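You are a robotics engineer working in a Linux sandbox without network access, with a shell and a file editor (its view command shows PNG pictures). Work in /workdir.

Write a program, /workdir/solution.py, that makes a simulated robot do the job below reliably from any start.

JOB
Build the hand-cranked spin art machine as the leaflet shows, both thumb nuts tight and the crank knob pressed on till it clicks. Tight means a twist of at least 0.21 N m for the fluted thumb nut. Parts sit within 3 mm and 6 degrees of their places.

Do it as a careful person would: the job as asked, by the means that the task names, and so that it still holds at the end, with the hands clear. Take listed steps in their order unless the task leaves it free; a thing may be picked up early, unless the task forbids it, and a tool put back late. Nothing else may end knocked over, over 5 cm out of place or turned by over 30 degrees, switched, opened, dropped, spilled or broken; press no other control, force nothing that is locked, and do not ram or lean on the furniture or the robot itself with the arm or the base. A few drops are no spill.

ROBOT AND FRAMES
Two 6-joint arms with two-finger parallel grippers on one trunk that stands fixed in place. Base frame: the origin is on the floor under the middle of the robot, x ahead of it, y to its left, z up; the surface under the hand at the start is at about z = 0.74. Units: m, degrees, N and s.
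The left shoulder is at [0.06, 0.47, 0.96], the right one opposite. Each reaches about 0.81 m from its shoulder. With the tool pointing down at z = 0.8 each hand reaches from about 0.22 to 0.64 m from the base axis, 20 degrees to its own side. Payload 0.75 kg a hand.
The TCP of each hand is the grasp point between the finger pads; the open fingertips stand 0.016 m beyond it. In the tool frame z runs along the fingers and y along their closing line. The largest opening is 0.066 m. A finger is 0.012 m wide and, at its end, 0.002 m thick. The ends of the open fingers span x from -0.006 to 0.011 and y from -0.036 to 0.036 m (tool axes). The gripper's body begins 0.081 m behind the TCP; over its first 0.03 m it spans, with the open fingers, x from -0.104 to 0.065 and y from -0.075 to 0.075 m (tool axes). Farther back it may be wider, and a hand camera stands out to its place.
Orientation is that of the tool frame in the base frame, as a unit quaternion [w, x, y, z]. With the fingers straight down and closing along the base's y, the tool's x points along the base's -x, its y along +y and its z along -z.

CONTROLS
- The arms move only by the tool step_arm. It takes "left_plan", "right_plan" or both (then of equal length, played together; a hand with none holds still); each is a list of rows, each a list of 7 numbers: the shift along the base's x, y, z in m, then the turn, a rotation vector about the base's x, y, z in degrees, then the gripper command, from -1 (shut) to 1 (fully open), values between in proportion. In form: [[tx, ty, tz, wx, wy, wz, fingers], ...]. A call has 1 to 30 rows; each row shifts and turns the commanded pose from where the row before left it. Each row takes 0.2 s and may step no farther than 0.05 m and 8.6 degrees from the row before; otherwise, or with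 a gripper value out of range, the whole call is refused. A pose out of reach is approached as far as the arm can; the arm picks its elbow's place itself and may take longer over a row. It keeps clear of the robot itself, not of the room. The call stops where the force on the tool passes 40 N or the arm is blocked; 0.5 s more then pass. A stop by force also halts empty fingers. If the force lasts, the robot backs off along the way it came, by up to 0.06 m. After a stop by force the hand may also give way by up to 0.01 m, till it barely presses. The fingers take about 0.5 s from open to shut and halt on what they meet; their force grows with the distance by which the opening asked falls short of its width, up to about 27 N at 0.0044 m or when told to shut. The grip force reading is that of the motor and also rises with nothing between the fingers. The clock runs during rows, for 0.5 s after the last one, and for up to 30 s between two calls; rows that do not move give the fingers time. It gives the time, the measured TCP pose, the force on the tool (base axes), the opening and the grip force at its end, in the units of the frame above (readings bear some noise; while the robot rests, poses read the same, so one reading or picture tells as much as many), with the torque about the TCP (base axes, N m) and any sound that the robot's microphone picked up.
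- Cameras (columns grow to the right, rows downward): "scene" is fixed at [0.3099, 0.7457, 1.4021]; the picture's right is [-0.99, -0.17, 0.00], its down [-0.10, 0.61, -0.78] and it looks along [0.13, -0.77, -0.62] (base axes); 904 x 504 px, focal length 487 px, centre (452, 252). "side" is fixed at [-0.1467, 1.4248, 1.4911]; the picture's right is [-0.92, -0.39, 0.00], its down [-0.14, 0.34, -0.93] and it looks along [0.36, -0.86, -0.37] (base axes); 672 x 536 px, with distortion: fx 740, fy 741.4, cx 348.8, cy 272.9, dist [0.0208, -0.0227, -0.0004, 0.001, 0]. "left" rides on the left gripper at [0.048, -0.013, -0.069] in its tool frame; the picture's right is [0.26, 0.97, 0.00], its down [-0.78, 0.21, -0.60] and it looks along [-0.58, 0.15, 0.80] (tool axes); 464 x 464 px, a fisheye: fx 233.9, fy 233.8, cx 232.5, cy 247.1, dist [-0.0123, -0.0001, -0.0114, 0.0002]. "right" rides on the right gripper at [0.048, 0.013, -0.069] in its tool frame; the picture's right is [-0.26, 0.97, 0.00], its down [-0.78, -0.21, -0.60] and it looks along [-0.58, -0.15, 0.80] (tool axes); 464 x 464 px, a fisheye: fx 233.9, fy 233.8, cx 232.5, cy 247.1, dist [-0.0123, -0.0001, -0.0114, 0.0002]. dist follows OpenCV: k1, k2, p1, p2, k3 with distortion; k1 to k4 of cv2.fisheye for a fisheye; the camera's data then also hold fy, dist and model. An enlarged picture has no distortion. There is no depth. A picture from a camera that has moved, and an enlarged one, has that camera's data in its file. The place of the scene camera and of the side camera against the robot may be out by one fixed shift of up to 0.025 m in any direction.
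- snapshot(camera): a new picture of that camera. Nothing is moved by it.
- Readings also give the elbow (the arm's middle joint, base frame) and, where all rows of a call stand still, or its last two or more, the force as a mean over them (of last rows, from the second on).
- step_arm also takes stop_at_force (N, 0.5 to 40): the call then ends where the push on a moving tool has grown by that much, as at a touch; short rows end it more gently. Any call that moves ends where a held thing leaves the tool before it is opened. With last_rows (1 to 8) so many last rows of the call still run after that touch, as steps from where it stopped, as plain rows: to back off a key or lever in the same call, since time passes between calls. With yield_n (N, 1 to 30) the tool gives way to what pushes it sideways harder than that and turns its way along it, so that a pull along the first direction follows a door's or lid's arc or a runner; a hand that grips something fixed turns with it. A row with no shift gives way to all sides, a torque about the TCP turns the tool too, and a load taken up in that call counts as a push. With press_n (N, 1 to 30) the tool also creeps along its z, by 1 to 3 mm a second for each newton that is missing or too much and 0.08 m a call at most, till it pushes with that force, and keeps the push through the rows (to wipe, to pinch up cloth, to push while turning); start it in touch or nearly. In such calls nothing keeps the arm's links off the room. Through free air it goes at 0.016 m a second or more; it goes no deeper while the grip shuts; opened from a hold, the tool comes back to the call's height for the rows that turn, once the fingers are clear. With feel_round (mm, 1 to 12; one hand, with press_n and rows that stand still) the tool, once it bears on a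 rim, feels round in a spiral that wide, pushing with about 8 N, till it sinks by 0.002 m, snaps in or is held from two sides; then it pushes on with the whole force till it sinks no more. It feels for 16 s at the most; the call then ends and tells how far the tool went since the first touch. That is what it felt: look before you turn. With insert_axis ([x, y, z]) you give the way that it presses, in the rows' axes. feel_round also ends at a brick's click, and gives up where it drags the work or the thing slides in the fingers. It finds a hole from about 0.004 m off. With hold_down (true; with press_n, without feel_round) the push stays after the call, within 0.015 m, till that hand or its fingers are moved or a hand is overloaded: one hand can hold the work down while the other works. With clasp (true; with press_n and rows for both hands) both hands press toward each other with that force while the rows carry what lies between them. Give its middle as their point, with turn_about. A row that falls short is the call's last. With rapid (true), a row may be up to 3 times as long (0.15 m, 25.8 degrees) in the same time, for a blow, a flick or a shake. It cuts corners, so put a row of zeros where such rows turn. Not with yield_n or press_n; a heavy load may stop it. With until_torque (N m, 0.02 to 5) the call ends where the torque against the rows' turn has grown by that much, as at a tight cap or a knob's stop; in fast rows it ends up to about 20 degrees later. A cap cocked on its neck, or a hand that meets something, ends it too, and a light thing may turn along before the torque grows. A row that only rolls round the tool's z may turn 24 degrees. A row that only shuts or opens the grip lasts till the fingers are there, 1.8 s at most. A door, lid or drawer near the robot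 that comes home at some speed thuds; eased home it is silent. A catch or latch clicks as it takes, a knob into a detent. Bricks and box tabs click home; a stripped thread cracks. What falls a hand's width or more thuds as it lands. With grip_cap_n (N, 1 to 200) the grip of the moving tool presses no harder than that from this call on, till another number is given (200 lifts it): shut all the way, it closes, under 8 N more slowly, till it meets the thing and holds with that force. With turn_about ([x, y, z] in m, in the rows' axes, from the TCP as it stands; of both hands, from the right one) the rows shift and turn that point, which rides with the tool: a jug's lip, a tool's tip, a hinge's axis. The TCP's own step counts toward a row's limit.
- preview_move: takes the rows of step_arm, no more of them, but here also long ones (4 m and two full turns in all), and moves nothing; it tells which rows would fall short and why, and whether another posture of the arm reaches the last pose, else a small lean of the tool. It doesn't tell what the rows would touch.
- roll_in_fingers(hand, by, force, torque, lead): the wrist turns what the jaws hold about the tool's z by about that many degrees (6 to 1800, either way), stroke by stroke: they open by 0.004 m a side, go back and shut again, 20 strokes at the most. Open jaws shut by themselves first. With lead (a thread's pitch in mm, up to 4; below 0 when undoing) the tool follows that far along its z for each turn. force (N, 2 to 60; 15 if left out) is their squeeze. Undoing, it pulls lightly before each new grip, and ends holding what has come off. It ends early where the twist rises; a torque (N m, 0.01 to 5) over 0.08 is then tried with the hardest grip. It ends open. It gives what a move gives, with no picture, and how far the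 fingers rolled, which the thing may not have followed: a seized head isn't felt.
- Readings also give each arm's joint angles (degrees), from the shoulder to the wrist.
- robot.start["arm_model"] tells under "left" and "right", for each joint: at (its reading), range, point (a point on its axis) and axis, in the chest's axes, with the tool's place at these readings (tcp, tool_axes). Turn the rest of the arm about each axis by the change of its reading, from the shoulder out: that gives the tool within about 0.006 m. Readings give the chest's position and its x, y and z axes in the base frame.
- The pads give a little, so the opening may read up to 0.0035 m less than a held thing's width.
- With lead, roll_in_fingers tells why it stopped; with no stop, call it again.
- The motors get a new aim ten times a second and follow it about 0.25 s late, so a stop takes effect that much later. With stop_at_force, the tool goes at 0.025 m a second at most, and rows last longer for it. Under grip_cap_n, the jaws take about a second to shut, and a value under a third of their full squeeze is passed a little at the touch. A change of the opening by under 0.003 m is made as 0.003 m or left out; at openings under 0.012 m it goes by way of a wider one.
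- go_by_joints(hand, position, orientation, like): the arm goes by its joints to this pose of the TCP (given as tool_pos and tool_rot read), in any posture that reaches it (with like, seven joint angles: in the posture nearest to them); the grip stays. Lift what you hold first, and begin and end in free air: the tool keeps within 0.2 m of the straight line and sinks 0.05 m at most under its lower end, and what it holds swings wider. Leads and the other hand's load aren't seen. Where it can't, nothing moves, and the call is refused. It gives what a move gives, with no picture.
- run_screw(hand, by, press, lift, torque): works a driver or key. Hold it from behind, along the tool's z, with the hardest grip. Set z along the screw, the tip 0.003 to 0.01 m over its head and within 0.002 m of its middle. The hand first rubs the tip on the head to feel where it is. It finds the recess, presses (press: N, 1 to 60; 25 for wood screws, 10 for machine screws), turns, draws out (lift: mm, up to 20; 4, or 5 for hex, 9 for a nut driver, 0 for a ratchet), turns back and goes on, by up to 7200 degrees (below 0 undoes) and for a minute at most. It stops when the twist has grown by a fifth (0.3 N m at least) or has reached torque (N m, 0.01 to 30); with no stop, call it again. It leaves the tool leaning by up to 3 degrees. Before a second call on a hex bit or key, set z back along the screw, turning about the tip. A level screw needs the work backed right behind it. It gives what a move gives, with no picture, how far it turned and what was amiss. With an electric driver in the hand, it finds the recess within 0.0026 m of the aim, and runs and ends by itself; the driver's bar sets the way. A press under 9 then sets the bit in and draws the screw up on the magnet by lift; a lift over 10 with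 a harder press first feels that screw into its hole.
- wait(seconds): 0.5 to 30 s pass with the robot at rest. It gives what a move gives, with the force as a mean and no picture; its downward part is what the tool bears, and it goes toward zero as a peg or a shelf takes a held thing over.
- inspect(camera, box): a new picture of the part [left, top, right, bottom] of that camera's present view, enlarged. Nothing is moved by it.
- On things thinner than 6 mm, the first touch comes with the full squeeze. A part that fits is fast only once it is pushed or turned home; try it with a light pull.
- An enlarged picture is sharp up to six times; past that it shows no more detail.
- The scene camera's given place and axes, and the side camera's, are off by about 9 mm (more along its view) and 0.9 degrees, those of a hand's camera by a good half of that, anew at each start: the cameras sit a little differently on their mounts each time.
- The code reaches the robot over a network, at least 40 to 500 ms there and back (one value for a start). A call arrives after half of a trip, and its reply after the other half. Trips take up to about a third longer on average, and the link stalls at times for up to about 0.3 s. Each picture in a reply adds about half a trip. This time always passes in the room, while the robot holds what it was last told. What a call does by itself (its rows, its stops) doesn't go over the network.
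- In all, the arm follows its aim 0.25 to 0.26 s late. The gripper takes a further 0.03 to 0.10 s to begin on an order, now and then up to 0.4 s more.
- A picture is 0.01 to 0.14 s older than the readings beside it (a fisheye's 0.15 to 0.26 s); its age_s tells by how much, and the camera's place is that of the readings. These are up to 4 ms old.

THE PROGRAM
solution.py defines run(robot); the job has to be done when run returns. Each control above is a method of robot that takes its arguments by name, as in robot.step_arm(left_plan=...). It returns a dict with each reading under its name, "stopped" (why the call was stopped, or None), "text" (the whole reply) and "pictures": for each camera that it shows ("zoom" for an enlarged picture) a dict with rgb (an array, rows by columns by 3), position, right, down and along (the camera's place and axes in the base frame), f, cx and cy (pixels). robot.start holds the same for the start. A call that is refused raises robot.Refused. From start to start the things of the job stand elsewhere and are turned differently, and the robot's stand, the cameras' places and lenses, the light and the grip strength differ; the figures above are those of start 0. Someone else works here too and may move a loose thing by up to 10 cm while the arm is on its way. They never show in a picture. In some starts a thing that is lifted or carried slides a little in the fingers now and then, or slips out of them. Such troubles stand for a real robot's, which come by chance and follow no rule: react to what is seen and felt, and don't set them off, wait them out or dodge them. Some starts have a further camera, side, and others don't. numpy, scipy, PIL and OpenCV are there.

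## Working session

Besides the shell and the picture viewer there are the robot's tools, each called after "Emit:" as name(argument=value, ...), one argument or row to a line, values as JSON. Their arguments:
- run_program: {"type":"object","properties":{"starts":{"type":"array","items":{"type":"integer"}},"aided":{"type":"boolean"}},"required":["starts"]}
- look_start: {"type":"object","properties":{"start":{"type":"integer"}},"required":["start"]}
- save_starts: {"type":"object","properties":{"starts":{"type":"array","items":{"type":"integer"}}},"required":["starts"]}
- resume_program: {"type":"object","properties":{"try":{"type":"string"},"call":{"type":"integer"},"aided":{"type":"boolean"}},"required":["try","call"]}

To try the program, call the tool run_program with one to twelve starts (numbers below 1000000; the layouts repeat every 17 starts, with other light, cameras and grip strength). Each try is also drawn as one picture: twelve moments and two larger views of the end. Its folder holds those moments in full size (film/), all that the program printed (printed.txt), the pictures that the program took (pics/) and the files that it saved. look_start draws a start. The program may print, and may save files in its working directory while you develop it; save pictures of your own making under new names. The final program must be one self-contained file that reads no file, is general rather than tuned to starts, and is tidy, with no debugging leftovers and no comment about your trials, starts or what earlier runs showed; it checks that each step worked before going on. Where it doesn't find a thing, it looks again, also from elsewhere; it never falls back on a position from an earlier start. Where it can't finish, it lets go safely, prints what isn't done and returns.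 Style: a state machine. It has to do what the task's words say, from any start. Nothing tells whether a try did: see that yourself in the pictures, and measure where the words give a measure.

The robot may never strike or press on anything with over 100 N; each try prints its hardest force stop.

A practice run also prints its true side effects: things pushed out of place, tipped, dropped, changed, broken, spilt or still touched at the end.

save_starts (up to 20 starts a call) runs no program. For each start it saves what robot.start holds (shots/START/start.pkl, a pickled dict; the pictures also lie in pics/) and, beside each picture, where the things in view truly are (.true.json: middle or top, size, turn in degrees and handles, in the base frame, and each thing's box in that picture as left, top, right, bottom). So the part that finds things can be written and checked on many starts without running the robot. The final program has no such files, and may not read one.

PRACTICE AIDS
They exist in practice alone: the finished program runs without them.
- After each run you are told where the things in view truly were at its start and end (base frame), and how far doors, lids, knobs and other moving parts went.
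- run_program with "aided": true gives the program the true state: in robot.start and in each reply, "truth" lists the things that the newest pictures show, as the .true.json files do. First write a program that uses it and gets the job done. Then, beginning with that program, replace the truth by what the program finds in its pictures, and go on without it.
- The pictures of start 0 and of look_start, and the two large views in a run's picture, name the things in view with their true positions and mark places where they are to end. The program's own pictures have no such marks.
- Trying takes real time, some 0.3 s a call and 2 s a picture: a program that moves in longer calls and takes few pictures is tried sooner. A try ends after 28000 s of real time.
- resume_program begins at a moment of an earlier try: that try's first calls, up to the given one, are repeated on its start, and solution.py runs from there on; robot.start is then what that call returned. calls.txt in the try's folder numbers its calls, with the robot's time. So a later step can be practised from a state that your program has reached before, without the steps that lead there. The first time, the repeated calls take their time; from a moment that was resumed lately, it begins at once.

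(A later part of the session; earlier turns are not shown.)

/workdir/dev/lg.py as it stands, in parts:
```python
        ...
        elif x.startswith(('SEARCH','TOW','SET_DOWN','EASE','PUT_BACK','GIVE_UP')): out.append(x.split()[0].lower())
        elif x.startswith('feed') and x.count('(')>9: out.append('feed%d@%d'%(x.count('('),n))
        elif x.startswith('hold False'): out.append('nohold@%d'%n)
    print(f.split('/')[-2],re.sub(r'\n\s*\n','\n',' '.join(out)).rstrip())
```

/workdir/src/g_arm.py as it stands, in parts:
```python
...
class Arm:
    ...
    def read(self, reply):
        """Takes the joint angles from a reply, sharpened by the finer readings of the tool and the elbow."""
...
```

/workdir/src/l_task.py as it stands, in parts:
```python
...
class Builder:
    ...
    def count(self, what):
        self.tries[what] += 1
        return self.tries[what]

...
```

```bash
cd /workdir; python3 - <<'E'
s=open('dev/lg.py').read()
s=s.replace("x.count('(')>9: out","x.count('(')>9 and 'False' in x: out")
s=s.replace("print(f.split('/')[-2],re.sub(r'\\n\\s*\\n','\\n',' '.join(out)).rstrip())","o=re.sub(r'\\n\\s*\\n','\\n',' '.join(out)).rstrip().replace('set_down','sd'); o=re.sub(r'(\\|\\d+@\\d+ +)+(?=\\|)','',o); print(f.split('/')[-2],o)")
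open('dev/lg.py','w').write(s)
E
python3 dev/lg.py 026 | grep -v "^   "; grep -c snap runs/026*/log.txt; W=420 python3 dev/lg.py 026_start37 495 545 'feed|hold'; W=300 python3 dev/lg.py 026_start17 955 984 'hold|found|^[0-9]+ [A-Z]|plan'
```

```text
026_start13 |2@151 sd |7@403 sd |9@532 tw0.37 |10@616 sd tw0.44 |11@729 sd sd |14@892 sd |17@1030 sd |18@1102 sd snap |19@1186 
026_start14 |5@290 ease |9@510 tw0.34 |10@582 sd tw0.38 |17@921 sd |18@997 sd snap |19@1086 
026_start15 |9@527 tw0.42 |10@605 sd tw0.37 |11@718 sd sd |12@821 sd |14@934 sd |17@1074 sd |18@1144 sd snap |19@1233 
026_start16 |4@271 ease |5@323 sd |7@448 
026_start17 |8@487 tow ease ease |9@589 tw0.36 |10@666 sd tw False 0.09 tw0.34 |11@797 sd |13@901 feed14@937 
026_start18 |0@95 ease |4@300 ease ease 
026_start22 |7@418 sd |9@560 tw0.40 |10@636 sd tw0.42 |11@745 sd |12@814 sd |14@916 sd |15@985 sd |17@1079 sd |18@1152 sd snap |19@1244 
026_start26 |5@283 ease |9@515 tw0.32 |10@593 sd tw0.37 |11@699 sd |17@966 sd |18@1040 sd snap |19@1122 
026_start28 |4@263 feed10@302 ease |5@319 feed13@374 ease ease 
026_start37 |4@231 feed12@270 ease |5@284 feed11@329 ease |6@346 sd |7@443 search |8@550 tow ease |9@632 tw0.40 |10@716 sd search search search sd tw0.34 |11@977 sd nohold@1025 |12@1043 sd |17@1265 sd |18@1338 sd snap |19@1428 
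runs/026_start13/log.txt:1
runs/026_start14/log.txt:1
runs/026_start15/log.txt:1
runs/026_start16/log.txt:1
runs/026_start17/log.txt:0
runs/026_start18/log.txt:1
runs/026_start22/log.txt:1
runs/026_start26/log.txt:1
runs/026_start28/log.txt:1
runs/026_start37/log.txt:1
501 feed to 53.0 True (0.2 -0.7|61.0)(-0.2 0.2|58.4)(1.1 -1.1|57.8)(-0.4 0.0|55.7)(-0.1 -0.1|55.6)(-0.1 -0.1|55.4)(-0.1 -0.0|55.2)(-0.4 0.1|52.7) [0.5 0.3 0.1] F [-5.1 3.7 2.7]
545 feed to 1.0 True (0.6 -0.5|50.2)(0.4 -1.0|47.8)(0.7 -0.7|47.6)(0.1 -0.3|44.1)(0.5 -0.4|41.4)(0.1 -0.3|38.1)(0.2 -0.3|37.0)(0.1 -0.5|36.0)(0.4 -0.5|35.8)(-0.0 -0.2|31.9)(-0.0 -0.2|31.2)(0.0 -0.3|28.8)(0.1 -0.2|27.8)(-0.0 -0.3|27.2)(-0.0 -0.3|26.3)(0.1 -0.3|26.0)(-0.1 -0.3|25.5)(-0.1 -0.2|25.2)(0.0 -0.1|24.8)(0.0 -0.1|24.5)(0.2 -0.2|24.5)(0.2 -0.2|24.2)(0.2 0.0|23.7)(0.3 0.0|23.3)(0.0 -0.1|22.4)(0.0 0.0|21.1)(-0.1 
960 plan 3.7 right cradle [454.1 -344.8] lean 14 seat cpu 0.2
964 plan 3.2 right cradle [452.3 -351.6] lean 14 seat cpu 0.1
977 hold True 96 moved(tool) [-0.7 -0.1 -0.4 0.4 -0.1 -0.2] open 56.8
984 found [('cradle', 86, (488, -395))] missing []
```

```bash
cd /workdir/dev; python3 fv.py 026_start17 977:hold:0 984:obs 989:obs:0; ls ../runs/026_start17/film
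```

```text
00_0s.png
01_41s.png
02_90s.png
03_135s.png
04_187s.png
05_289s.png
06_399s.png
07_617s.png
08_723s.png
09_848s.png
10_1045s.png
11_1221s.png
```

View /workdir/dev/m.png

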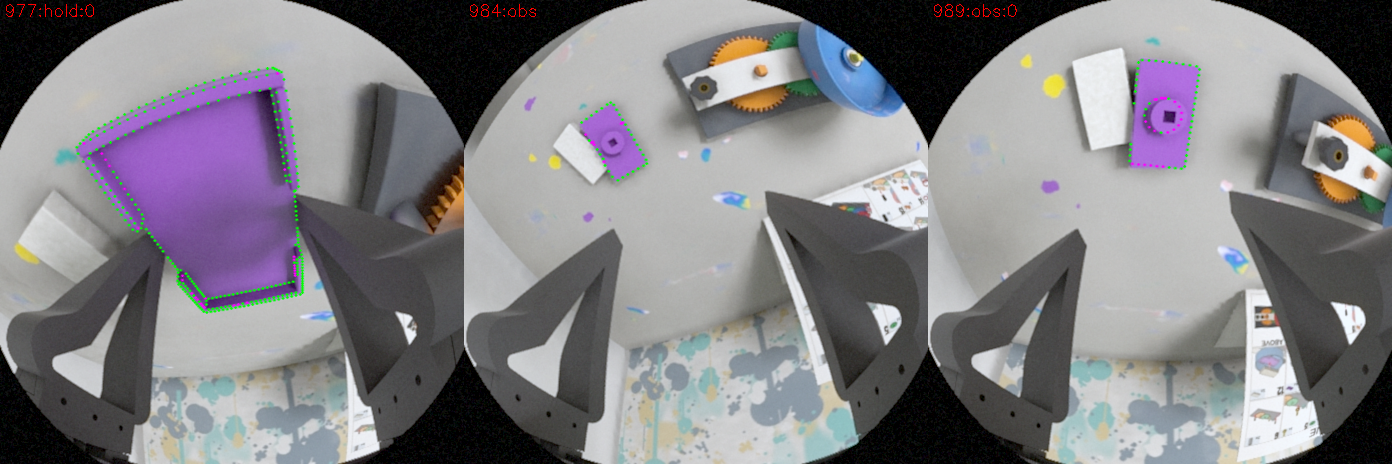

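```bash
cd /workdir; grep -h "^978" runs/026_start17/texts.txt | cut -c1-400; grep "^978" runs/026_start17/log.txt | cut -c150-330; F='found|doubt|SETB|SEARCH|plan|APPR'; W=170 python3 dev/lg.py 026_start37 443 480 "$F"; echo; W=170 python3 dev/lg.py 026_start37 716 900 "$F|hold"; echo; W=170 python3 dev/lg.py 026_start16 1017 1045 "$F"; echo;  W=170 python3 dev/lg.py 026_start18 685 705 "$F"; W=170 python3 dev/lg.py 026_start18 1018 1045 "$F"
```

```text
978 step_arm {} right joints allow a turn about the tool's z of: [160.0, -180.0] | stopped in row 6 (right hand): the held thing left the tool; the commanded pose is now the measured one []
0.8733], [-5.5, -3.0, -1.1])]


443 SEARCH 7 pillar
447 found [] missing ['pillar']
451 found [] missing ['pillar']
457 found [('knob', 67, (437, -208))] missing ['pillar']
461 found [] missing ['pillar']
464 found [] missing ['pillar']
467 found [] missing ['pillar']
473 found [('pillar', 80, (372, 113))] missing []
473 plan 1.6 left pillar [372.1 113. ] lean 4 seat cpu 0.2
473 APPROACH 7 pillar
477 plan 1.5 left pillar [372.1 113. ] lean 4 seat cpu 0.2

716 plan 3.0 right nut [349.5 -170.9] lean 4 spot [311.6 8.4] cpu 1.0
716 APPROACH 10 nut
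721 plan 2.6 right nut [349.5 -171. ] lean 4 spot [312.1 9.3] cpu 0.9
733 hold True 84 moved(tool) [0.9 0.1 1.3 -0.1 0.9 -0.5] open 27.6
737 hold True 88 moved(tool) [0.1 0.1 0 -0.2 0.2 -0.4] open 27.6
749 plan 0.4 left nut [312.2 8.4] lean 0 seat cpu 0.6
749 APPROACH 10 nut
753 doubted nut [312.2 8.4]
754 found [] missing []
754 plan 2.4 right nut [350.2 -182.5] lean 4 spot [342.3 -20.9] cpu 0.5
754 APPROACH 10 nut
758 doubted knob [439.7 -341.6]
758 doubted nut [350.2 -182.5]
760 found [] missing ['nut']
760 SEARCH 10 nut
765 found [('knob', 69, (334, -60))] missing ['nut']
769 found [] missing ['nut']
774 found [] missing ['nut']
778 found [('pillar', 88, (482, -345)), ('pillar', 70, (358, -365)), ('pillar', 67, (415, -349))] missing ['nut']
781 found [] missing ['nut']
786 found [] missing ['nut']
789 found [] missing ['nut']
793 found [] missing ['nut']
797 found [] missing ['nut']
800 found [] missing ['nut']
800 SEARCH 10 nut
804 doubted pillar [481.9 -345.2]
806 found [('pillar', 70, (270, -144))] missing ['nut']
809 doubted pillar [415.4 -348.6]
810 found [('knob', 66, (245, -97))] missing ['nut']
813 doubted knob [244.6 -96.4]
813 found [] missing ['nut']
818 found [('pillar', 73, (269, -354))] missing ['nut']
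821 found [] missing ['nut']
824 found [] missing ['nut']
828 found [] missing ['nut']
832 found [] missing ['nut']
835 found [] missing ['nut']
838 found [] missing ['nut']
838 SEARCH 10 nut
843 found [] missing ['nut']
846 doubted pillar [268.9 -353.7]
847 found [] missing ['nut']
851 found [] missing ['nut']
854 found [] missing ['nut']
860 found [] missing ['nut']
864 doubted knob [332.7 -62.3]
864 doubted pillar [269.5 -143.6]
865 found [('nut', 84, (329, -70))] missing []
865 plan 2.4 right nut [329.2 -70.1] lean 0 spot [312.3 -21.2] cpu 0.5
865 APPROACH 10 nut
870 plan 2.0 right nut [328.5 -69.8] lean 0 spot [312.3 -21.3] cpu 0.6
881 hold True 90 moved(tool) [1.6 0.1 -0.8 -0.2 1.3 0.7] open 29.7
885 hold True 93 moved(tool) [0. -0.1 0.1 0.2 0.2 0 ] open 29.7
894 plan 0.4 left nut [312.7 -21.3] lean 0 seat cpu 0.2
894 APPROACH 10 nut
899 plan 0.0 left nut [312.7 -20.9] lean 0 seat cpu 0.2

1021 SETBACK the cradle can't be taken
1023 SEARCH 14 cradle
1027 found [('cradle', 91, (444, -179))] missing []
1027 SETBACK the cradle can't be taken
1029 SEARCH 14 cradle
1032 found [('cradle', 91, (444, -179))] missing []
1032 plan 9.5 right cradle [443.6 -179.1] lean 16 spot [343.5 -8. ] cpu 2.4
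1032 APPROACH 14 cradle
1036 plan 6.3 right cradle [443.2 -181.4] lean 15 spot [344.2 -6.4] cpu 1.2

685 SEARCH 10 nut
692 found [('nut', 73, (314, 77)), ('pillar', 60, (223, 38))] missing ['canvas']
692 plan 0.3 left nut [313.8 76.6] lean 0 seat cpu 0.2
692 APPROACH 10 nut
696 plan 0.2 left nut [312.5 77. ] lean 0 seat cpu 0.2
1018 SEARCH 15 canvas
1021 found [] missing ['canvas']
1025 found [] missing ['canvas']
1028 found [] missing ['canvas']
1031 found [('canvas', 100, (302, -355))] missing []
1031 plan 2.3 right canvas [302.1 -355.4] lean 4 spot [286. -63.8] cpu 1.3
1031 APPROACH 15 canvas
1035 plan 2.1 right canvas [301.3 -353.7] lean 4 spot [286.1 -63.5] cpu 1.3
```

```bash
cd /workdir; F='hold|feed|sink|SETB|alone|home|obs|EASE'; W=260 python3 dev/lg.py 026_start17 920 955 "$F"; echo; W=260 python3 dev/lg.py 026_start16 905 1017 "$F" | grep -v "obs.*d \["
```

```text
921 hold True 70 moved(tool) [0 -0.1 -0.1 -0.1 0 -0.1] open 36.0
921 obs l d [0 -0.3 0.3 0 0 0 ] ~base:0 bridge:93
922 sink to 20.0 [-2.3 2.4 14.3 0.6 0.4 0.3]
923 home 0.6 in 1 [0 -0.3 0 0 -0.3 0 ]
937 feed to 6.0 False (0.2 -0.8|14.3)(-1.3 0.8|11.4)(-0.5 0.6|11.1)(-0.4 0.3|10.6)(-0.2 0.0|10.3)(-0.2 -0.1|10.3)(-0.2 -0.1|10.3)(-0.2 -0.1|10.3)(0.0 -0.3|10.4)(0.0 -0.3|10.5)(0.3 -0.4|10.6)(0.1 -0.5|10.7)(0.3 -0.9|11.0)(-0.1 -0.5|10.8) [-0.1 -0.1 0.3] F [13.7
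937 SETBACK the bowl does not go on
942 hold True 76 moved(tool) [1.6 0 1.5 0.1 -6.5 0.3] open 34.6
942 obs l d [0 0 0 0 0. -0.] ~base:100 bridge:94
943 sink to 20.0 [-2. 0.2 13. 0.4 0.3 -0.2]
944 home 0.5 in 1 [-0.1 0 0.8 0.1 0 0.1]
949 feed to 6.0 True (0.3 0.8|11.2)(0.0 0.7|9.7)(-0.0 0.8|9.7)(0.5 0.1|7.1)(0.1 -0.1|5.1) [-0.6 -0.3 0.3] F [3.3 -3.8 2.4]
950 feed to 1.0 True (-0.2 0.2|0.8) [-0.4 -0.3 0.2] F [-7.1 8.1 3.2]
950 RELEASE 13 bowl
955 obs l d [0 -0.2 0.1 -0.1 0 0 ] base:100 bridge:71
955 alone bowl 87 [0.1 0 0 -0.2 -0.1 0.1]

907 hold True 86 moved(tool) [0.6 -0.6 -0.8 0.5 0.1 0 ] open 17.5
911 hold True 83 moved(tool) [3.1 -1.2 0.8 1.2 3.1 -0.2] open 17.5
912 sink to 22.3 [-1.4 0.4 19.9 0.4 0.5 -0.1]
913 sink to 18.3 [-0.3 -0.2 16.9 0 -0.1 0.2]
924 feed to 8.3 False (-0.7 0.2|14.3)(0.7 0.2|12.6)(0.7 0.3|12.7)(0.7 0.2|12.7)(0.8 0.2|12.6)(0.8 0.1|12.6)(1.3 -0.5|12.7)(1.3 -0.4|12.7)(0.9 -0.3|12.6)(2.0 -0.9|12.6)(0.7 0.3|12.6) [-0.4 -0.1 0.2] F [-6.9 4.8 4.4]
924 SETBACK the pink bottle does not go on
929 hold True 82 moved(tool) [-3.1 1.4 -0.8 -1.3 -3.1 -0.1] open 17.5
930 sink to 22.3 [-0.4 1.1 21.9 0.1 0.1 0.1]
931 sink to 18.3 [1. 1.1 18.7 0.2 -0.1 0.3]
932 home 0.5 in 1 [-0.3 -0.3 0.3 0 0.1 -0.1]
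937 feed to 8.3 True (0.7 0.1|16.9)(-0.2 0.2|14.6)(-1.0 0.8|12.0)(-1.1 0.6|10.5)(-0.6 0.4|8.9) [0.4 0.5 -0.2] F [-4.4 3. 2.6]
942 feed to 1.0 True (0.3 -0.1|6.1)(0.3 -0.2|3.7)(0.6 -0.3|2.3)(0.5 -0.2|2.2)(-0.7 0.2|0.5) [0.5 0.8 -0.2] F [-9.7 7.1 1.7]
942 RELEASE 12 pink bottle
947 alone pink bottle 77 [-0.5 0.3 0.2 0.1 -0.2 0 ]
962 hold True 87 moved(tool) [-0.2 0.2 0.2 -0.2 -0.1 0 ] open 35.6
966 hold True 85 moved(tool) [0 0 0.1 0.1 0.1 0 ] open 35.6
967 sink to 20.0 [2.2 -1.4 22.1 -0.5 -0.4 -0.1]
968 sink to 16.0 [0. 1.2 16.5 0.1 0.1 -0.2]
970 home 0.7 in 2 [0.3 0 0.3 -0.2 0 0.3]
985 feed to 6.0 False (0.6 0.0|16.2)(-1.1 1.4|11.9)(-0.3 1.0|10.0)(0.3 0.5|9.7)(0.4 0.4|9.4)(-0.1 -0.0|7.4)(-0.1 -0.0|7.5)(0.0 -0.0|7.4)(0.1 -0.1|7.3)(0.1 -0.0|7.3)(0.2 -0.1|7.4)(0.1 -0.1|7.3)(0.0 -0.1|7.4)(0.2 -0.2|7.3)(0.2 -0.1|7.2) [-0.1 -0.1 0 ] F [13.3 -1
985 SETBACK the bowl does not go on
990 hold True 84 moved(tool) [1.1 -0.3 -0.1 1.2 6.9 -0.3] open 35.4
991 sink to 20.0 [-1. 0.5 15.7 0.4 0.3 0 ]
993 home 0.9 in 2 [-0.6 0 0.4 0.3 0.2 -0.2]
998 feed to 6.0 True (0.6 -0.8|14.5)(0.5 -0.6|14.4)(-0.2 0.4|12.0)(-0.9 0.9|9.0)(-0.8 0.5|7.0) [-0.1 -0.4 0.2] F [9.6 -9.1 -0.1]
1003 feed to 1.0 False (-0.6 0.1|4.5)(-0.6 -0.0|4.5)(-0.4 -0.2|4.2)(-0.4 -0.2|4.3)(-0.5 -0.1|4.3) [-0.4 -0.4 0.1] F [-13.2 12. 7.4]
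1004 sink to 7.3 [-1.5 0.2 7.3 0 0.3 0 ]
1007 hold True 86 moved(tool) [1. -0.1 -0.2 1. 5.2 -0.5] open 35.4
1008 sink to 7.3 [-1.3 0.7 3.3 0.2 0.5 0.2]
1011 home 2.3 in 3 [-1.2 0.6 -3.1 0.4 0.2 0.3]
1011 EASE 0.0
1012 feed to 1.0 True (-0.9 0.4|1.8) [0.2 -0.1 0 ] F [6.3 -6.4 -2. ]
1012 RELEASE 13 bowl
1017 alone bowl 89 [0.1 -1. 0.4 0 -0.3 0.1]
```

```bash
cd /workdir; ls; wc -l src/*.py; cat solution.py; cat dev/harness.py
```

```text
dev
pics
runs
shots
solution.py
src
start0
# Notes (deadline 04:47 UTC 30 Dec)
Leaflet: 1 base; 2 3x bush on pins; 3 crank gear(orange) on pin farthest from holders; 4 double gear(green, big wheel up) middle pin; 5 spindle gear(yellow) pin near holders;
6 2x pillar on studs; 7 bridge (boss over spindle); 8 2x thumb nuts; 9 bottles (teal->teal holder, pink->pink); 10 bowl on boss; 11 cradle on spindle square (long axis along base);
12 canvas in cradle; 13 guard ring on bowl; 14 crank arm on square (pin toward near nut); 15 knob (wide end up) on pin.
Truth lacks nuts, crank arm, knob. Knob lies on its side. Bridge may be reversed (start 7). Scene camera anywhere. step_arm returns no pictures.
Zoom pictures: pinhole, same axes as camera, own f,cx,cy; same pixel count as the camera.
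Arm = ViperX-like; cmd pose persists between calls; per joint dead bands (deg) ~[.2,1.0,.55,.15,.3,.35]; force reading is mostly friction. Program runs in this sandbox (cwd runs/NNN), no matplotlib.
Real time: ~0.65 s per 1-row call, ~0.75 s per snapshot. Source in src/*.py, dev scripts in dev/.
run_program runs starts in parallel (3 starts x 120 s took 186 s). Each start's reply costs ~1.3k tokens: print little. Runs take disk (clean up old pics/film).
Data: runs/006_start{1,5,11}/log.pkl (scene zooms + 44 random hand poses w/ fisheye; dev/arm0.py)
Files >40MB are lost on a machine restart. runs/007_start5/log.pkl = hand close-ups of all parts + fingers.
    99 src/a_geom.py
    54 src/b_kin.py
   175 src/c_solids.py
   114 src/d_parts.py
   310 src/e_vision.py
    93 src/f_belief.py
   271 src/g_arm.py
   180 src/h_find.py
   219 src/i_world.py
   108 src/j_space.py
   253 src/k_plan.py
   631 src/l_task.py
  2507 total
import sys; sys.path[:0]=['/workdir/dev']
from harness import run
"""Dev harness: logging, checkpoints, resume. Settings in /workdir/dev/ctl.json: {"resume": [folder, n], "stop": done, "setbacks": n}"""
import sys,os,json,time,io,traceback; sys.path[:0]=['/workdir/src','/workdir/dev']
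os.environ.setdefault('OMP_NUM_THREADS','1')
import pickle,resource,re
import l_task, i_world, f_belief, e_vision, g_arm
from l_task import *
cv2.setNumThreads(1)
np.set_printoptions(precision=1,suppress=True,linewidth=250)
REG={**{'S'+k:v for k,v in SHAPES.items()},**{'Q'+k:v for k,v in SQUARES.items()},**{'U'+k:v for k,v in UNDER_SQUARES.items()},'F1':FINGERS[1],'F-1':FINGERS[-1],'palm':PALM,'deck':DECK,'stand':LEAFLET_STAND}
BACK={id(v):k for k,v in REG.items()}
class P(pickle.Pickler):
    def persistent_id(s,o):
        if isinstance(o,Proxy): return 'robot'
        if isinstance(o,View): return ('view',o.white,o.size,o.f,o.middle,o.fisheye,getattr(o,'radii',None) if o.fisheye else None)
        return BACK.get(id(o))
class U(pickle.Unpickler):
    robot=None
    def persistent_load(s,k):
        if isinstance(k,tuple):
            v=View.__new__(View); _,v.white,v.size,v.f,v.middle,v.fisheye,v.radii=k; v.angles=np.linspace(0,1.45,3000); return v
        return s.robot if k=='robot' else REG[k]
def loadp(path,robot=None):
    u=U(open(path,'rb')); u.robot=robot; return u.load()
class Halt(Exception): pass
class Proxy:
    def __init__(s,r,n=0): s.r,s.n,s.start,s.Refused,s.t,s.texts=r,n,r.start,r.Refused,0,open('texts.txt','w')
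    def __getattr__(s,k):
        f=getattr(s.r,k)
        def g(**a):
            s.n+=1
            try: r=f(**a)
            except s.Refused as e: log('REFUSED',k,e); raise
            s.t=r.get('t',s.t) or s.t
            for p in r.get('pictures',{}).values(): p['n']=s.n
            if 'truth' in r: s.truth=r['truth']
            if k not in('snapshot','inspect'):
                extra=' | '.join(l for l in r['text'].split('\n') if not l.startswith(('left_','right_','chest','t:')))
                print(s.n,k,{x:y for x,y in a.items() if 'plan' not in x},extra,[(x,y) for x,y in r.items() if 'sound' in x],file=s.texts,flush=True)
                if r.get('stopped') or 'out of reach' in extra or k=='roll_in_fingers' or 'press_n' in a or any(w in extra for w in('heard',)): log('  !',k,re.sub(r"\w+ joints allow[^|]*",'',extra)[:300],[(r[x+'_tool_pos'],r[x+'_force']) for x in SIDES if x+'_plan' in a])
            return r
        return g
LOG=None; R=None; FITS=[]
def log(*a): print('%d %.0fs'%(R.n,R.t),*a,file=LOG,flush=True)
def mm(x): return np.asarray(x)*1e3
def tw(x): return np.r_[x[:3]*1e3,np.degrees(x[3:])]
_v=View.__init__
def vinit(s,p,white=None): _v(s,p,white); s.n=p.get('n',0); s.meta={k:v for k,v in p.items() if k!='rgb'}
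View.__init__=vinit
def snap(tag,views,camera,subjects,things):
    FITS.append(dict(n=R.n,tag=tag,views=[(v.n,v.meta,v.white) for v in views],camera=camera,sub=[(t.kind,t.pose,BACK.get(id(t.shape))) for t in subjects],things=[(t.kind,t.pose,BACK.get(id(t.shape))) for t in things if t not in subjects]))
def wrap(cls,name,after,before=None):
    f=getattr(cls,name)
    def g(s,*a,**k):
        b=before(s,*a,**k) if before else None
        r=f(s,*a,**k); after(s,r,b,*a,**k); return r
    setattr(cls,name,g)
def _obs(W,r,b,arm,views,subs):
    if subs:
        log('  obs',arm.side[0],'d',tw(difference(arm.hand,b)),' '.join('%s%s:%.0f'%('' if t in r else '~',t.kind,t.score*100) for t in subs)); snap('obs',views,arm.camera,subs,W.scene(arm))
wrap(World,'observe',_obs,lambda W,arm,v,s:arm.hand)
def _hold(W,r,b,arm,views):
    d=difference(inv(arm.grasp),inv(b)); log('  hold',r,'%.0f'%(arm.held.score*100),'moved(tool)',tw(d),'open %.1f'%(arm.opening*1e3)); sc=W.scene(arm); snap('hold',views,arm.camera,[arm.held],sc)
wrap(World,'check_hold',_hold,lambda W,arm,v:arm.grasp)
wrap(World,'discover',lambda W,r,b,arm,k:log('  found',[(t.kind,round(t.score*100),tuple(np.round(t.pose[:2,3]*1e3).astype(int).tolist())) for t in r],'missing',W.missing()))
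wrap(World,'find_square',lambda W,r,b,arm,g:log('  square',r,'%.2f'%g.square_score,'%.1f'%g.square,'vs base %.1f'%((yaw(g.pose)+g.square-yaw(W.base.pose)+45)%90-45)))
wrap(World,'look',lambda W,r,b,arm:[log('  doubted',t.kind,mm(t.pose[:2,3])) for t in W.things if t.doubted and t not in b],lambda W,arm:[t for t in W.things if t.doubted])
wrap(World,'find_leaflet',lambda W,r,b,arm:log('  leaflet',W.leaflet and mm(W.leaflet.pose[:2,3]-W.base.pose[:2,3])))
wrap(Arm,'calibrate_mount',lambda a,r,b:log('  mount',r))
wrap(Arm,'home_in',lambda a,r,b,goal,point,*x,**k:R.n>b and log('  home %.1f in %d'%(r*1e3,R.n-b),tw(difference(a.hand@shift(*point),goal@shift(*point)))),lambda a,*x,**k:R.n)
def off(B): return tw(difference(B.arm.hand@inv(B.arm.grasp),B.goal))
wrap(Builder,'sink',lambda B,r,b,h,*x,**k:log('  sink to %.1f'%(h*1e3),off(B)))
TR=[]
wrap(Arm,'nudge',lambda a,r,b,*x,**k:a.held and BB and TR.append('(%.1f %.1f|%.1f)'%tuple(off(BB[0])[:3])))
BB=[]
wrap(Builder,'feed',lambda B,r,b,h,*x,**k:log('  feed to %.1f'%(h*1e3),r,''.join(TR),off(B)[3:],'F',B.arm.force),lambda *a,**k:TR.clear())
def _mv(B,m,b):
    if m.part: log('  plan %.1f'%m.cost,m.arm.side,m.part.kind,mm(m.part.pose[:2,3]),'lean %.0f'%(180-tilt(m.part.pose@m.grasp.taken)),'seat' if m.spot is None else 'spot %s'%mm(m.spot[:2,3]),'cpu %.1f'%(time.process_time()-b))
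wrap(Builder,'best_move',_mv,lambda B:time.process_time())
wrap(Arm,'roll',lambda a,r,b,d,*x,**k:d>0 and log('  roll %.0f -> %.1f twist %.2f open %.1f'%(d,a.rolled,a.twist,a.opening*1e3),mm(apply(a.hand,ON_AXIS)-BB[0].goal[:3,3])))
wrap(World,'find_turn',lambda W,r,b,arm,w,ri,an:log('  turn',w.kind,r,'%.1f'%wrapped(yaw(w.pose)-yaw(W.base.pose),180)))
wrap(Arm,'follow',lambda a,r,b,*x,**k:a.asked==0 and not a.held and a.force[2]>7 and log('  push',mm(apply(a.hand,(0,0,TIP))),a.force))
wrap(Builder,'twist_home',lambda B,r,b:log('  twisted',r,'%.2f'%B.arm.twist))
wrap(Arm,'take_aim',lambda a,r,b:b and log('  aim',a.side),lambda a:a.astray)
wrap(Builder,'ease',lambda B,r,b:log('  EASE',B.spin))
_fa=e_vision.fit_alone
def fa(views,camera,thing,things,root,rounds=4):
    b=thing.pose; r=_fa(views,camera,thing,things,root,rounds); log('  alone',thing.kind,'%.0f'%(r.overall*100),tw(difference(thing.pose,b))); snap('alone',views,camera,[thing],things); return r
l_task.fit_alone=fa
def run(robot):
    global LOG,R
    ctl=json.load(open('/workdir/dev/ctl.json')); LOG=open('log.txt','w'); os.makedirs('ck',exist_ok=True); R=Proxy(robot)
    if ctl.get('resume') and robot.start.get('t',0)>0:
        folder,n=ctl['resume'][os.getcwd().split('start')[-1]]; R.n=n; B,name=loadp('/workdir/runs/%s/ck/%d.pkl'%(folder,n),R); state=getattr(B,name); B.tight=getattr(B,'tight',False); [setattr(a,'clicked',getattr(a,'clicked',False)) for a in B.world.arms.values()]; exec(ctl.get('exec',''),globals(),{'B':B})
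        if ctl.get('state'): state=getattr(B,ctl['state'])
    else: B=Builder(R); state=B.calibrate
    BB.append(B); setbacks=0; t0=time.time()
    try:
        while state:
            name=state.__name__
            if ctl.get('nonuts') and B.done in(9,10) and name=='choose': B.done=11
            if name in('choose','insert','tighten','press','release','take','survey','check','finish'): P(open('ck/%d.pkl'%R.n,'wb')).dump((B,name))
            if B.done>=ctl.get('stop',99) or B.tries['search']>=ctl.get('searches',9) or setbacks>=ctl.get('setbacks',99): break
            log(name.upper(),B.done,B.step.kind)
            try: state=state()
            except (Setback,robot.Refused,np.linalg.LinAlgError) as e:
                log('SETBACK',e); B.trouble,state=e,B.recover; setbacks+=1
    except Exception: log('CRASH',traceback.format_exc())
    log('END done',B.done,'real %.0f cpu %.0f rss %d'%(time.time()-t0,time.process_time(),resource.getrusage(0).ru_maxrss/1024)); pickle.dump(FITS,open('fits.pkl','wb'))
```

```bash
cd /workdir; sed -n 1,330p src/l_task.py
```

```text
from k_plan import *


# ---------------------------------------------------------------- the job

# A part, what it goes on, its seat there (mm), the heights over the seat at which it meets a guide (mm),
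# and the angle after which it looks the same again if it is to lie in line with the base.
Step = collections.namedtuple("Step", "kind support seat entries period")
STEPS = (*(Step("bush", "base", (x, 0, BUSH_FOOT), (33,), 0) for x in (CRANK_X, MIDDLE_X, SPINDLE_X)),
         Step("crank gear", "base", (CRANK_X, 0, GEAR_FOOT), (25,), 90),
         Step("double gear", "base", (MIDDLE_X, 0, GEAR_FOOT), (25,), 0),
         Step("spindle gear", "base", (SPINDLE_X, 0, GEAR_FOOT), (25,), 90),
         *(Step("pillar", "base", (x, 0, PLATE_TOP), (59,), 0) for x in (STUD_X, -STUD_X)),
         Step("bridge", "base", (0, 0, BRIDGE_FOOT), (37, 21), 0),
         *(Step("nut", "base", (x, 0, BRIDGE_TOP), (10,), 0) for x in (STUD_X, -STUD_X)),
         Step("teal bottle", "base", (-STUD_X, HOLDER_Y, PLATE_TOP), (14.3,), 0),
         Step("pink bottle", "base", (-STUD_X, -HOLDER_Y, PLATE_TOP), (14.3,), 0),
         Step("bowl", "bridge", (SPINDLE_X, 0, 8), (12,), 0),
         Step("cradle", "spindle gear", (0, 0, 57.3), (12.7,), 180),
         Step("canvas", "cradle", (0, 0, 17), (7,), 0),
         Step("ring", "bowl", (0, 0, RING_FOOT), (8.4,), 0),
         Step("crank arm", "crank gear", (0, 0, 41.5), (12.5,), 360),
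         Step("knob", "crank arm", (CRANK_THROW, 0, 12), (15.8,), 0))
TURNS = {"bridge": (0,), "cradle": (0, 90, 180, 270), "canvas": (0, 180), "crank arm": (0, 90, 180, 270)}
TURNING = (("crank arm", "knob", "knob", 360), ("cradle", "canvas", "cradle", 180))
LANDMARKS = ("bridge", "bowl", "ring")
PATIENCE = 12
PITCH, FLUTE, ROLL_END, STROKES = 0.00125, 45, 154, 13
FULL_TWIST, LASTING_TWIST = 0.4, 0.3
HALF_TOOTH = 13


class Builder:
    """The state machine. Each state is a method that gives the next state, or None at the end."""

    def __init__(self, robot):
        self.robot, self.world = robot, World(robot)
        self.arm = self.move = self.trouble = None
        self.surveyed = False
        self.begin(0)

    def begin(self, done):
        self.done, self.tries, self.world.setbacks = done, collections.Counter(), 0
        self.scouted, self.tight, self.spin = False, False, 0.0

    def run(self, state):
        while state:
            try:
                state = state()
            except (Setback, self.robot.Refused, np.linalg.LinAlgError) as setback:
                self.trouble, state = setback, self.recover

    @property
    def step(self):
        return STEPS[min(self.done, len(STEPS) - 1)]

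    @property
    def support(self):
        return self.world.first(self.step.support)

    @property
    def clicked(self):
        return any(arm.clicked for arm in self.world.arms.values())

    def count(self, what):
        self.tries[what] += 1
        return self.tries[what]

    # -- getting about

    def travel(self, arm, goal):
        for other in self.world.arms.values():
            if other is not arm:
                self.park(other)
        self.fly(arm, goal)

    def fly(self, arm, goal):
        self.arm, arm.parked = arm, False
        arm.take_aim()
        arm.glide(Space(self.world).route(arm, goal))

    def park(self, arm):
        if not arm.parked:
            self.fly(arm, pose(tool_rotation(0), (0.25, 0.42 * SIDES[arm.side], 1.03)))
            arm.parked = True

    def rise(self, height=HOVER, pace=0.012):
        self.arm.line(within_reach(self.arm, raised(self.arm.hand, height)), pace, free=False)

    def view(self, arm, point, distance, heading=0, lean=0):
        """Brings the arm's camera to look at a point. Tells whether it can get there."""
        goal = viewpoint(Space(self.world), arm, point, distance, heading, lean)
        if goal is not None:
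            arm.asked = OPEN
            self.travel(arm, goal)
            arm.rest()
        return goal is not None

    def nearer_arm(self, point):
        return self.world.arms["left" if point[1] > 0 else "right"]

    # -- finding things

    def calibrate(self):
        """Each arm learns its errors from its own fingers and from the base."""
        world = self.world
        for side, arm in world.arms.items():
            for x, y in ((0.43, 0.1), (0.43, -0.1), (0.35, 0.25), (0.5, 0.0), (0.35, -0.25)):
                if self.view(arm, (x, y * SIDES[side], TABLE_Z), 0.33, -15 * SIDES[side]) and arm.calibrate_mount() \
                        and (world.base in world.look(arm) if world.base else world.find_base(arm)):
                    break
            else:
                raise Setback("the base is not to be seen")
            for heading, lean, distance in ((-60, 15, 0.3), (15, 25, 0.27)):
                if self.view(arm, world.base.middle + (0, 0.05 * SIDES[side], 0), distance, heading * SIDES[side], lean):
                    world.observe(arm, [arm.picture(), arm.close_up(world.base.points)], [world.base])
        return self.survey

    def vantages(self, wander=0.0):
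        grid = np.array([(x, side * y, 0) for side in (-1, 1) for x, y in ((-0.1, 0.12), (0.15, 0.12), (0.15, 0.42), (-0.1, 0.42))])
        random = np.random.default_rng(self.count("vantages"))
        return [(self.world.base.pose[:3, 3] + offset + wander * random.uniform(-1, 1, 3) * (0.07, 0.12, 0),
                 wander * random.uniform(-70, 70)) for offset in grid]

    def scan(self, point, heading, distance, kinds):
        world, arm = self.world, self.nearer_arm(point)
        if self.view(arm, point, distance, heading):
            world.look(arm)
            if not world.leaflet:
                world.find_leaflet(arm)
            world.discover(arm, kinds or world.missing())

    def survey(self):
        for point, heading in self.vantages():
            self.scan(point, heading, 0.3, KIT)
        for point, heading in self.vantages(1.0):
            if self.world.missing():
                self.scan(point, heading, 0.25, None)
        self.surveyed = True
        return self.choose

    def search(self):
        """Looks for the part that is due, first round where it was, and from new places each time."""
        world, kind = self.world, self.step.kind
        if self.count("search") > 5:
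            raise Setback(f"the {kind} is not to be found")
        if self.tries["search"] > 1:
            world.fallen.add(kind)
        places = self.vantages(1.0)
        for lost in [thing for thing in world.things if thing.kind == kind and thing.doubted][-1:]:
            places.sort(key=lambda place: np.linalg.norm(place[0] - lost.middle))
            places = [(lost.middle, heading) for _, heading in places[:2]] + places
        for point, heading in places:
            if not world.loose(kind):
                self.scan(point, heading, 0.24, None)
        return self.choose

    def scout(self):
        """Looks at the square that the next part goes on."""
        gear = self.support
        top = apply(gear.pose, (0, 0, self.step.seat[2] / 1e3))
        for arm in sorted(self.world.arms.values(), key=lambda arm: -top[1] * SIDES[arm.side]):
            for heading in (-30, 15):
                if self.view(arm, top, 0.16, heading * SIDES[arm.side], 10):
                    self.world.observe(arm, [arm.picture()], self.landmarks())
                    self.scouted = self.world.find_square(arm, gear)
                    if self.scouted:
                        return self.choose
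        raise Setback(f"the square on the {gear.kind} is not to be seen")

    def landmarks(self):
        return [self.world.base] + [thing for thing in self.world.certain if thing.seat is not None and thing.kind not in SQUARES
                                    and thing.kind in (*LANDMARKS, self.step.support)]

    # -- choosing

    def seats(self, part):
        """The poses in which the part is in its place, and what it costs that they are out of line with the base."""
        step, support = self.step, self.support
        place = apply(support.pose, np.array(step.seat) / 1e3)
        angles = yaw(support.pose) + support.square + np.array(TURNS.get(step.kind, ANY_WAY), float)
        askew = np.abs(wrapped(angles - yaw(self.world.base.pose), step.period or 360)) * bool(step.period)
        return np.array([pose(rot_z(angle - part.square), place) for angle in angles]), np.minimum(askew / 15, 1) + askew / 90

    def best_move(self):
        parts = self.world.loose(self.step.kind)
        move = cheapest_move(clearing(self.world) if self.step.kind == "teal bottle" else ())
        if move is NO_MOVE:
            move = plan(self.world, parts, *self.seats(parts[0]), self.step.entries[0] / 1e3 + 0.015)
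        return move

    def choose(self):
        if self.done == len(STEPS):
            return self.straighten
        kind = self.step.kind
        if not self.world.loose(kind):
            return self.search
        if self.step.support in SQUARES and not self.scouted:
            return self.scout
        self.move = self.best_move()
        if kind == "bridge" and self.move.cost > 7 and self.count("tow") <= 2:
            return self.tow
        if self.move is NO_MOVE:
            for part in self.world.loose(kind):
                part.doubted = True
            raise Setback(f"the {kind} can't be taken")
        return self.approach

    # -- fetching

    def hover(self, arm, part, grasp):
        """Goes over a part and looks whether it is still there."""
        self.travel(arm, within_reach(arm, raised(part.pose @ grasp, HOVER)))
        arm.rest()
        self.world.look(arm)
        there = self.world.confirm(arm, part, self.round_pad(part, grasp))
        if not there:
            self.world.fallen |= {part.kind} if self.count("gone") > 1 else set()
            self.world.discover(arm, self.world.missing())
        return there

    @staticmethod
    def round_pad(part, grasp):
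        points = part.points
        return points[np.linalg.norm(points - apply(part.pose @ grasp, PAD), axis=1) < 0.065]

    def approach(self):
        move = self.move
        arm, part = move.arm, move.part
        arm.asked = opening_for(move.grasp.width)
        if not self.hover(arm, part, move.grasp.taken):
            return self.choose
        if part.kind in SQUARES and tilt(part.pose) < 20:
            self.world.find_square(arm, part)
        self.move = self.best_move() if self.world.loose(self.step.kind) else NO_MOVE
        if self.move.part is not part or self.move.arm is not arm:
            return self.choose if self.count("rethink") < PATIENCE else self.give_up
        off = difference(raised(part.pose @ self.move.grasp.taken, HOVER), arm.hand)
        arm.asked = opening_for(self.move.grasp.width)
        if np.linalg.norm(off[:2]) > 0.012 or np.linalg.norm(off[3:]) > 0.15:
            if not self.hover(arm, part, self.move.grasp.taken):
                return self.choose
        return self.take

    def reach_down(self, arm, part, grasp):
        """Lowers the fingers to a pose on the part, with a last look on the way."""
        arm.home_in(within_reach(arm, raised(part.pose @ grasp, HOVER)), PAD, 0.003, tries=2)
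        arm.line(raised(part.pose @ grasp, 0.012), 0.015)
        arm.rest()
        view = arm.picture()
        if part.seat is not None:
            self.world.observe(arm, [view], self.landmarks())
        elif not self.world.confirm(arm, part, self.round_pad(part, grasp)):
            raise Setback(f"the {part.kind} is not where it was")
        goal = part.pose @ grasp
        arm.line(raised(goal, 0.004), 0.006)
        arm.home_in(raised(goal, 0.004), PAD, 0.0012, 0.03, 3)
        arm.line(goal, 0.004, free=False)
        arm.home_in(goal, PAD, 0.0015, 0.03, 1, free=False)

    def take(self):
        arm, part, grasp = self.arm, self.move.part, self.move.grasp
        self.reach_down(arm, part, grasp.taken)
        arm.grip(0)
        if not self.grips():
            self.world.belief.reset(part, on_table(part))
            raise Setback(f"the fingers missed the {part.kind}")
        self.world.things.remove(part)
        arm.held, arm.grasp = part, grasp.held
        if part.points[:, 2].min() < TABLE_Z + 0.004:
            part.home = part.pose
        if part.kind == "nut" and self.depth_on_guide() and tilt(part.pose) < 5:
            return self.tighten
        self.lift()
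        arm.rest()
        self.look_at_hold()
        return self.carry

    def depth_on_guide(self):
        """How far down the held part is on the guide that leads to its seat."""
        arm = self.arm
        off = difference(arm.hand @ inv(arm.grasp), self.seats(arm.held)[0][0])
        return max(self.step.entries[0] / 1e3 - off[2], 0) * (np.linalg.norm(off[:2]) < 0.005)

    def lift(self):
        self.rise(0.015 + self.depth_on_guide(), 0.008)

    def grips(self):
        return -0.006 < self.arm.opening - self.move.grasp.width < 0.003

    def look_at_hold(self, *also):
        arm = self.arm
        if not self.grips():
            raise Setback(f"the {arm.held.kind} has slipped")
        arm.own_things()
        views = [arm.picture(), arm.close_up(np.vstack([self.round_pad(arm.held, arm.grasp), *also]))]
        self.world.check_hold(arm, views)
        return views

    def tow(self):
        """Pulls the bridge nearer by a finger in its hole."""
        bridge = self.world.loose("bridge")[0]
        way = towing(self.world, bridge)
        if way:
            arm, hook, pull = way
            arm.asked = 0.02
            turned_before = bridge.pose[:3, 0]
            if self.hover(arm, bridge, hook) and turned_before @ bridge.pose[:3, 0] > 0.9:
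                arm.grip(0)
                self.reach_down(arm, bridge, hook)
                bridge.pose = bridge.pose @ shift(x=pull)
                self.world.belief.reset(bridge, spread([8, 8, 0.3], [0.3, 0.3, 4]))
                arm.line(bridge.pose @ hook, 0.01, free=False)
                arm.line(bridge.pose @ shift(x=-0.004) @ hook, free=False)
                self.rise()
                arm.asked = OPEN
                self.hover(arm, bridge, hook)
        return self.choose

    # -- placing

    @property
    def goal(self):
        move = self.move
        return self.seats(move.part)[0][move.seat] @ pose(rot_z(self.spin)) if move.spot is None else move.spot

    def hand_over_goal(self, height):
        return raised(self.goal, height) @ self.arm.grasp

    def carry(self):
```

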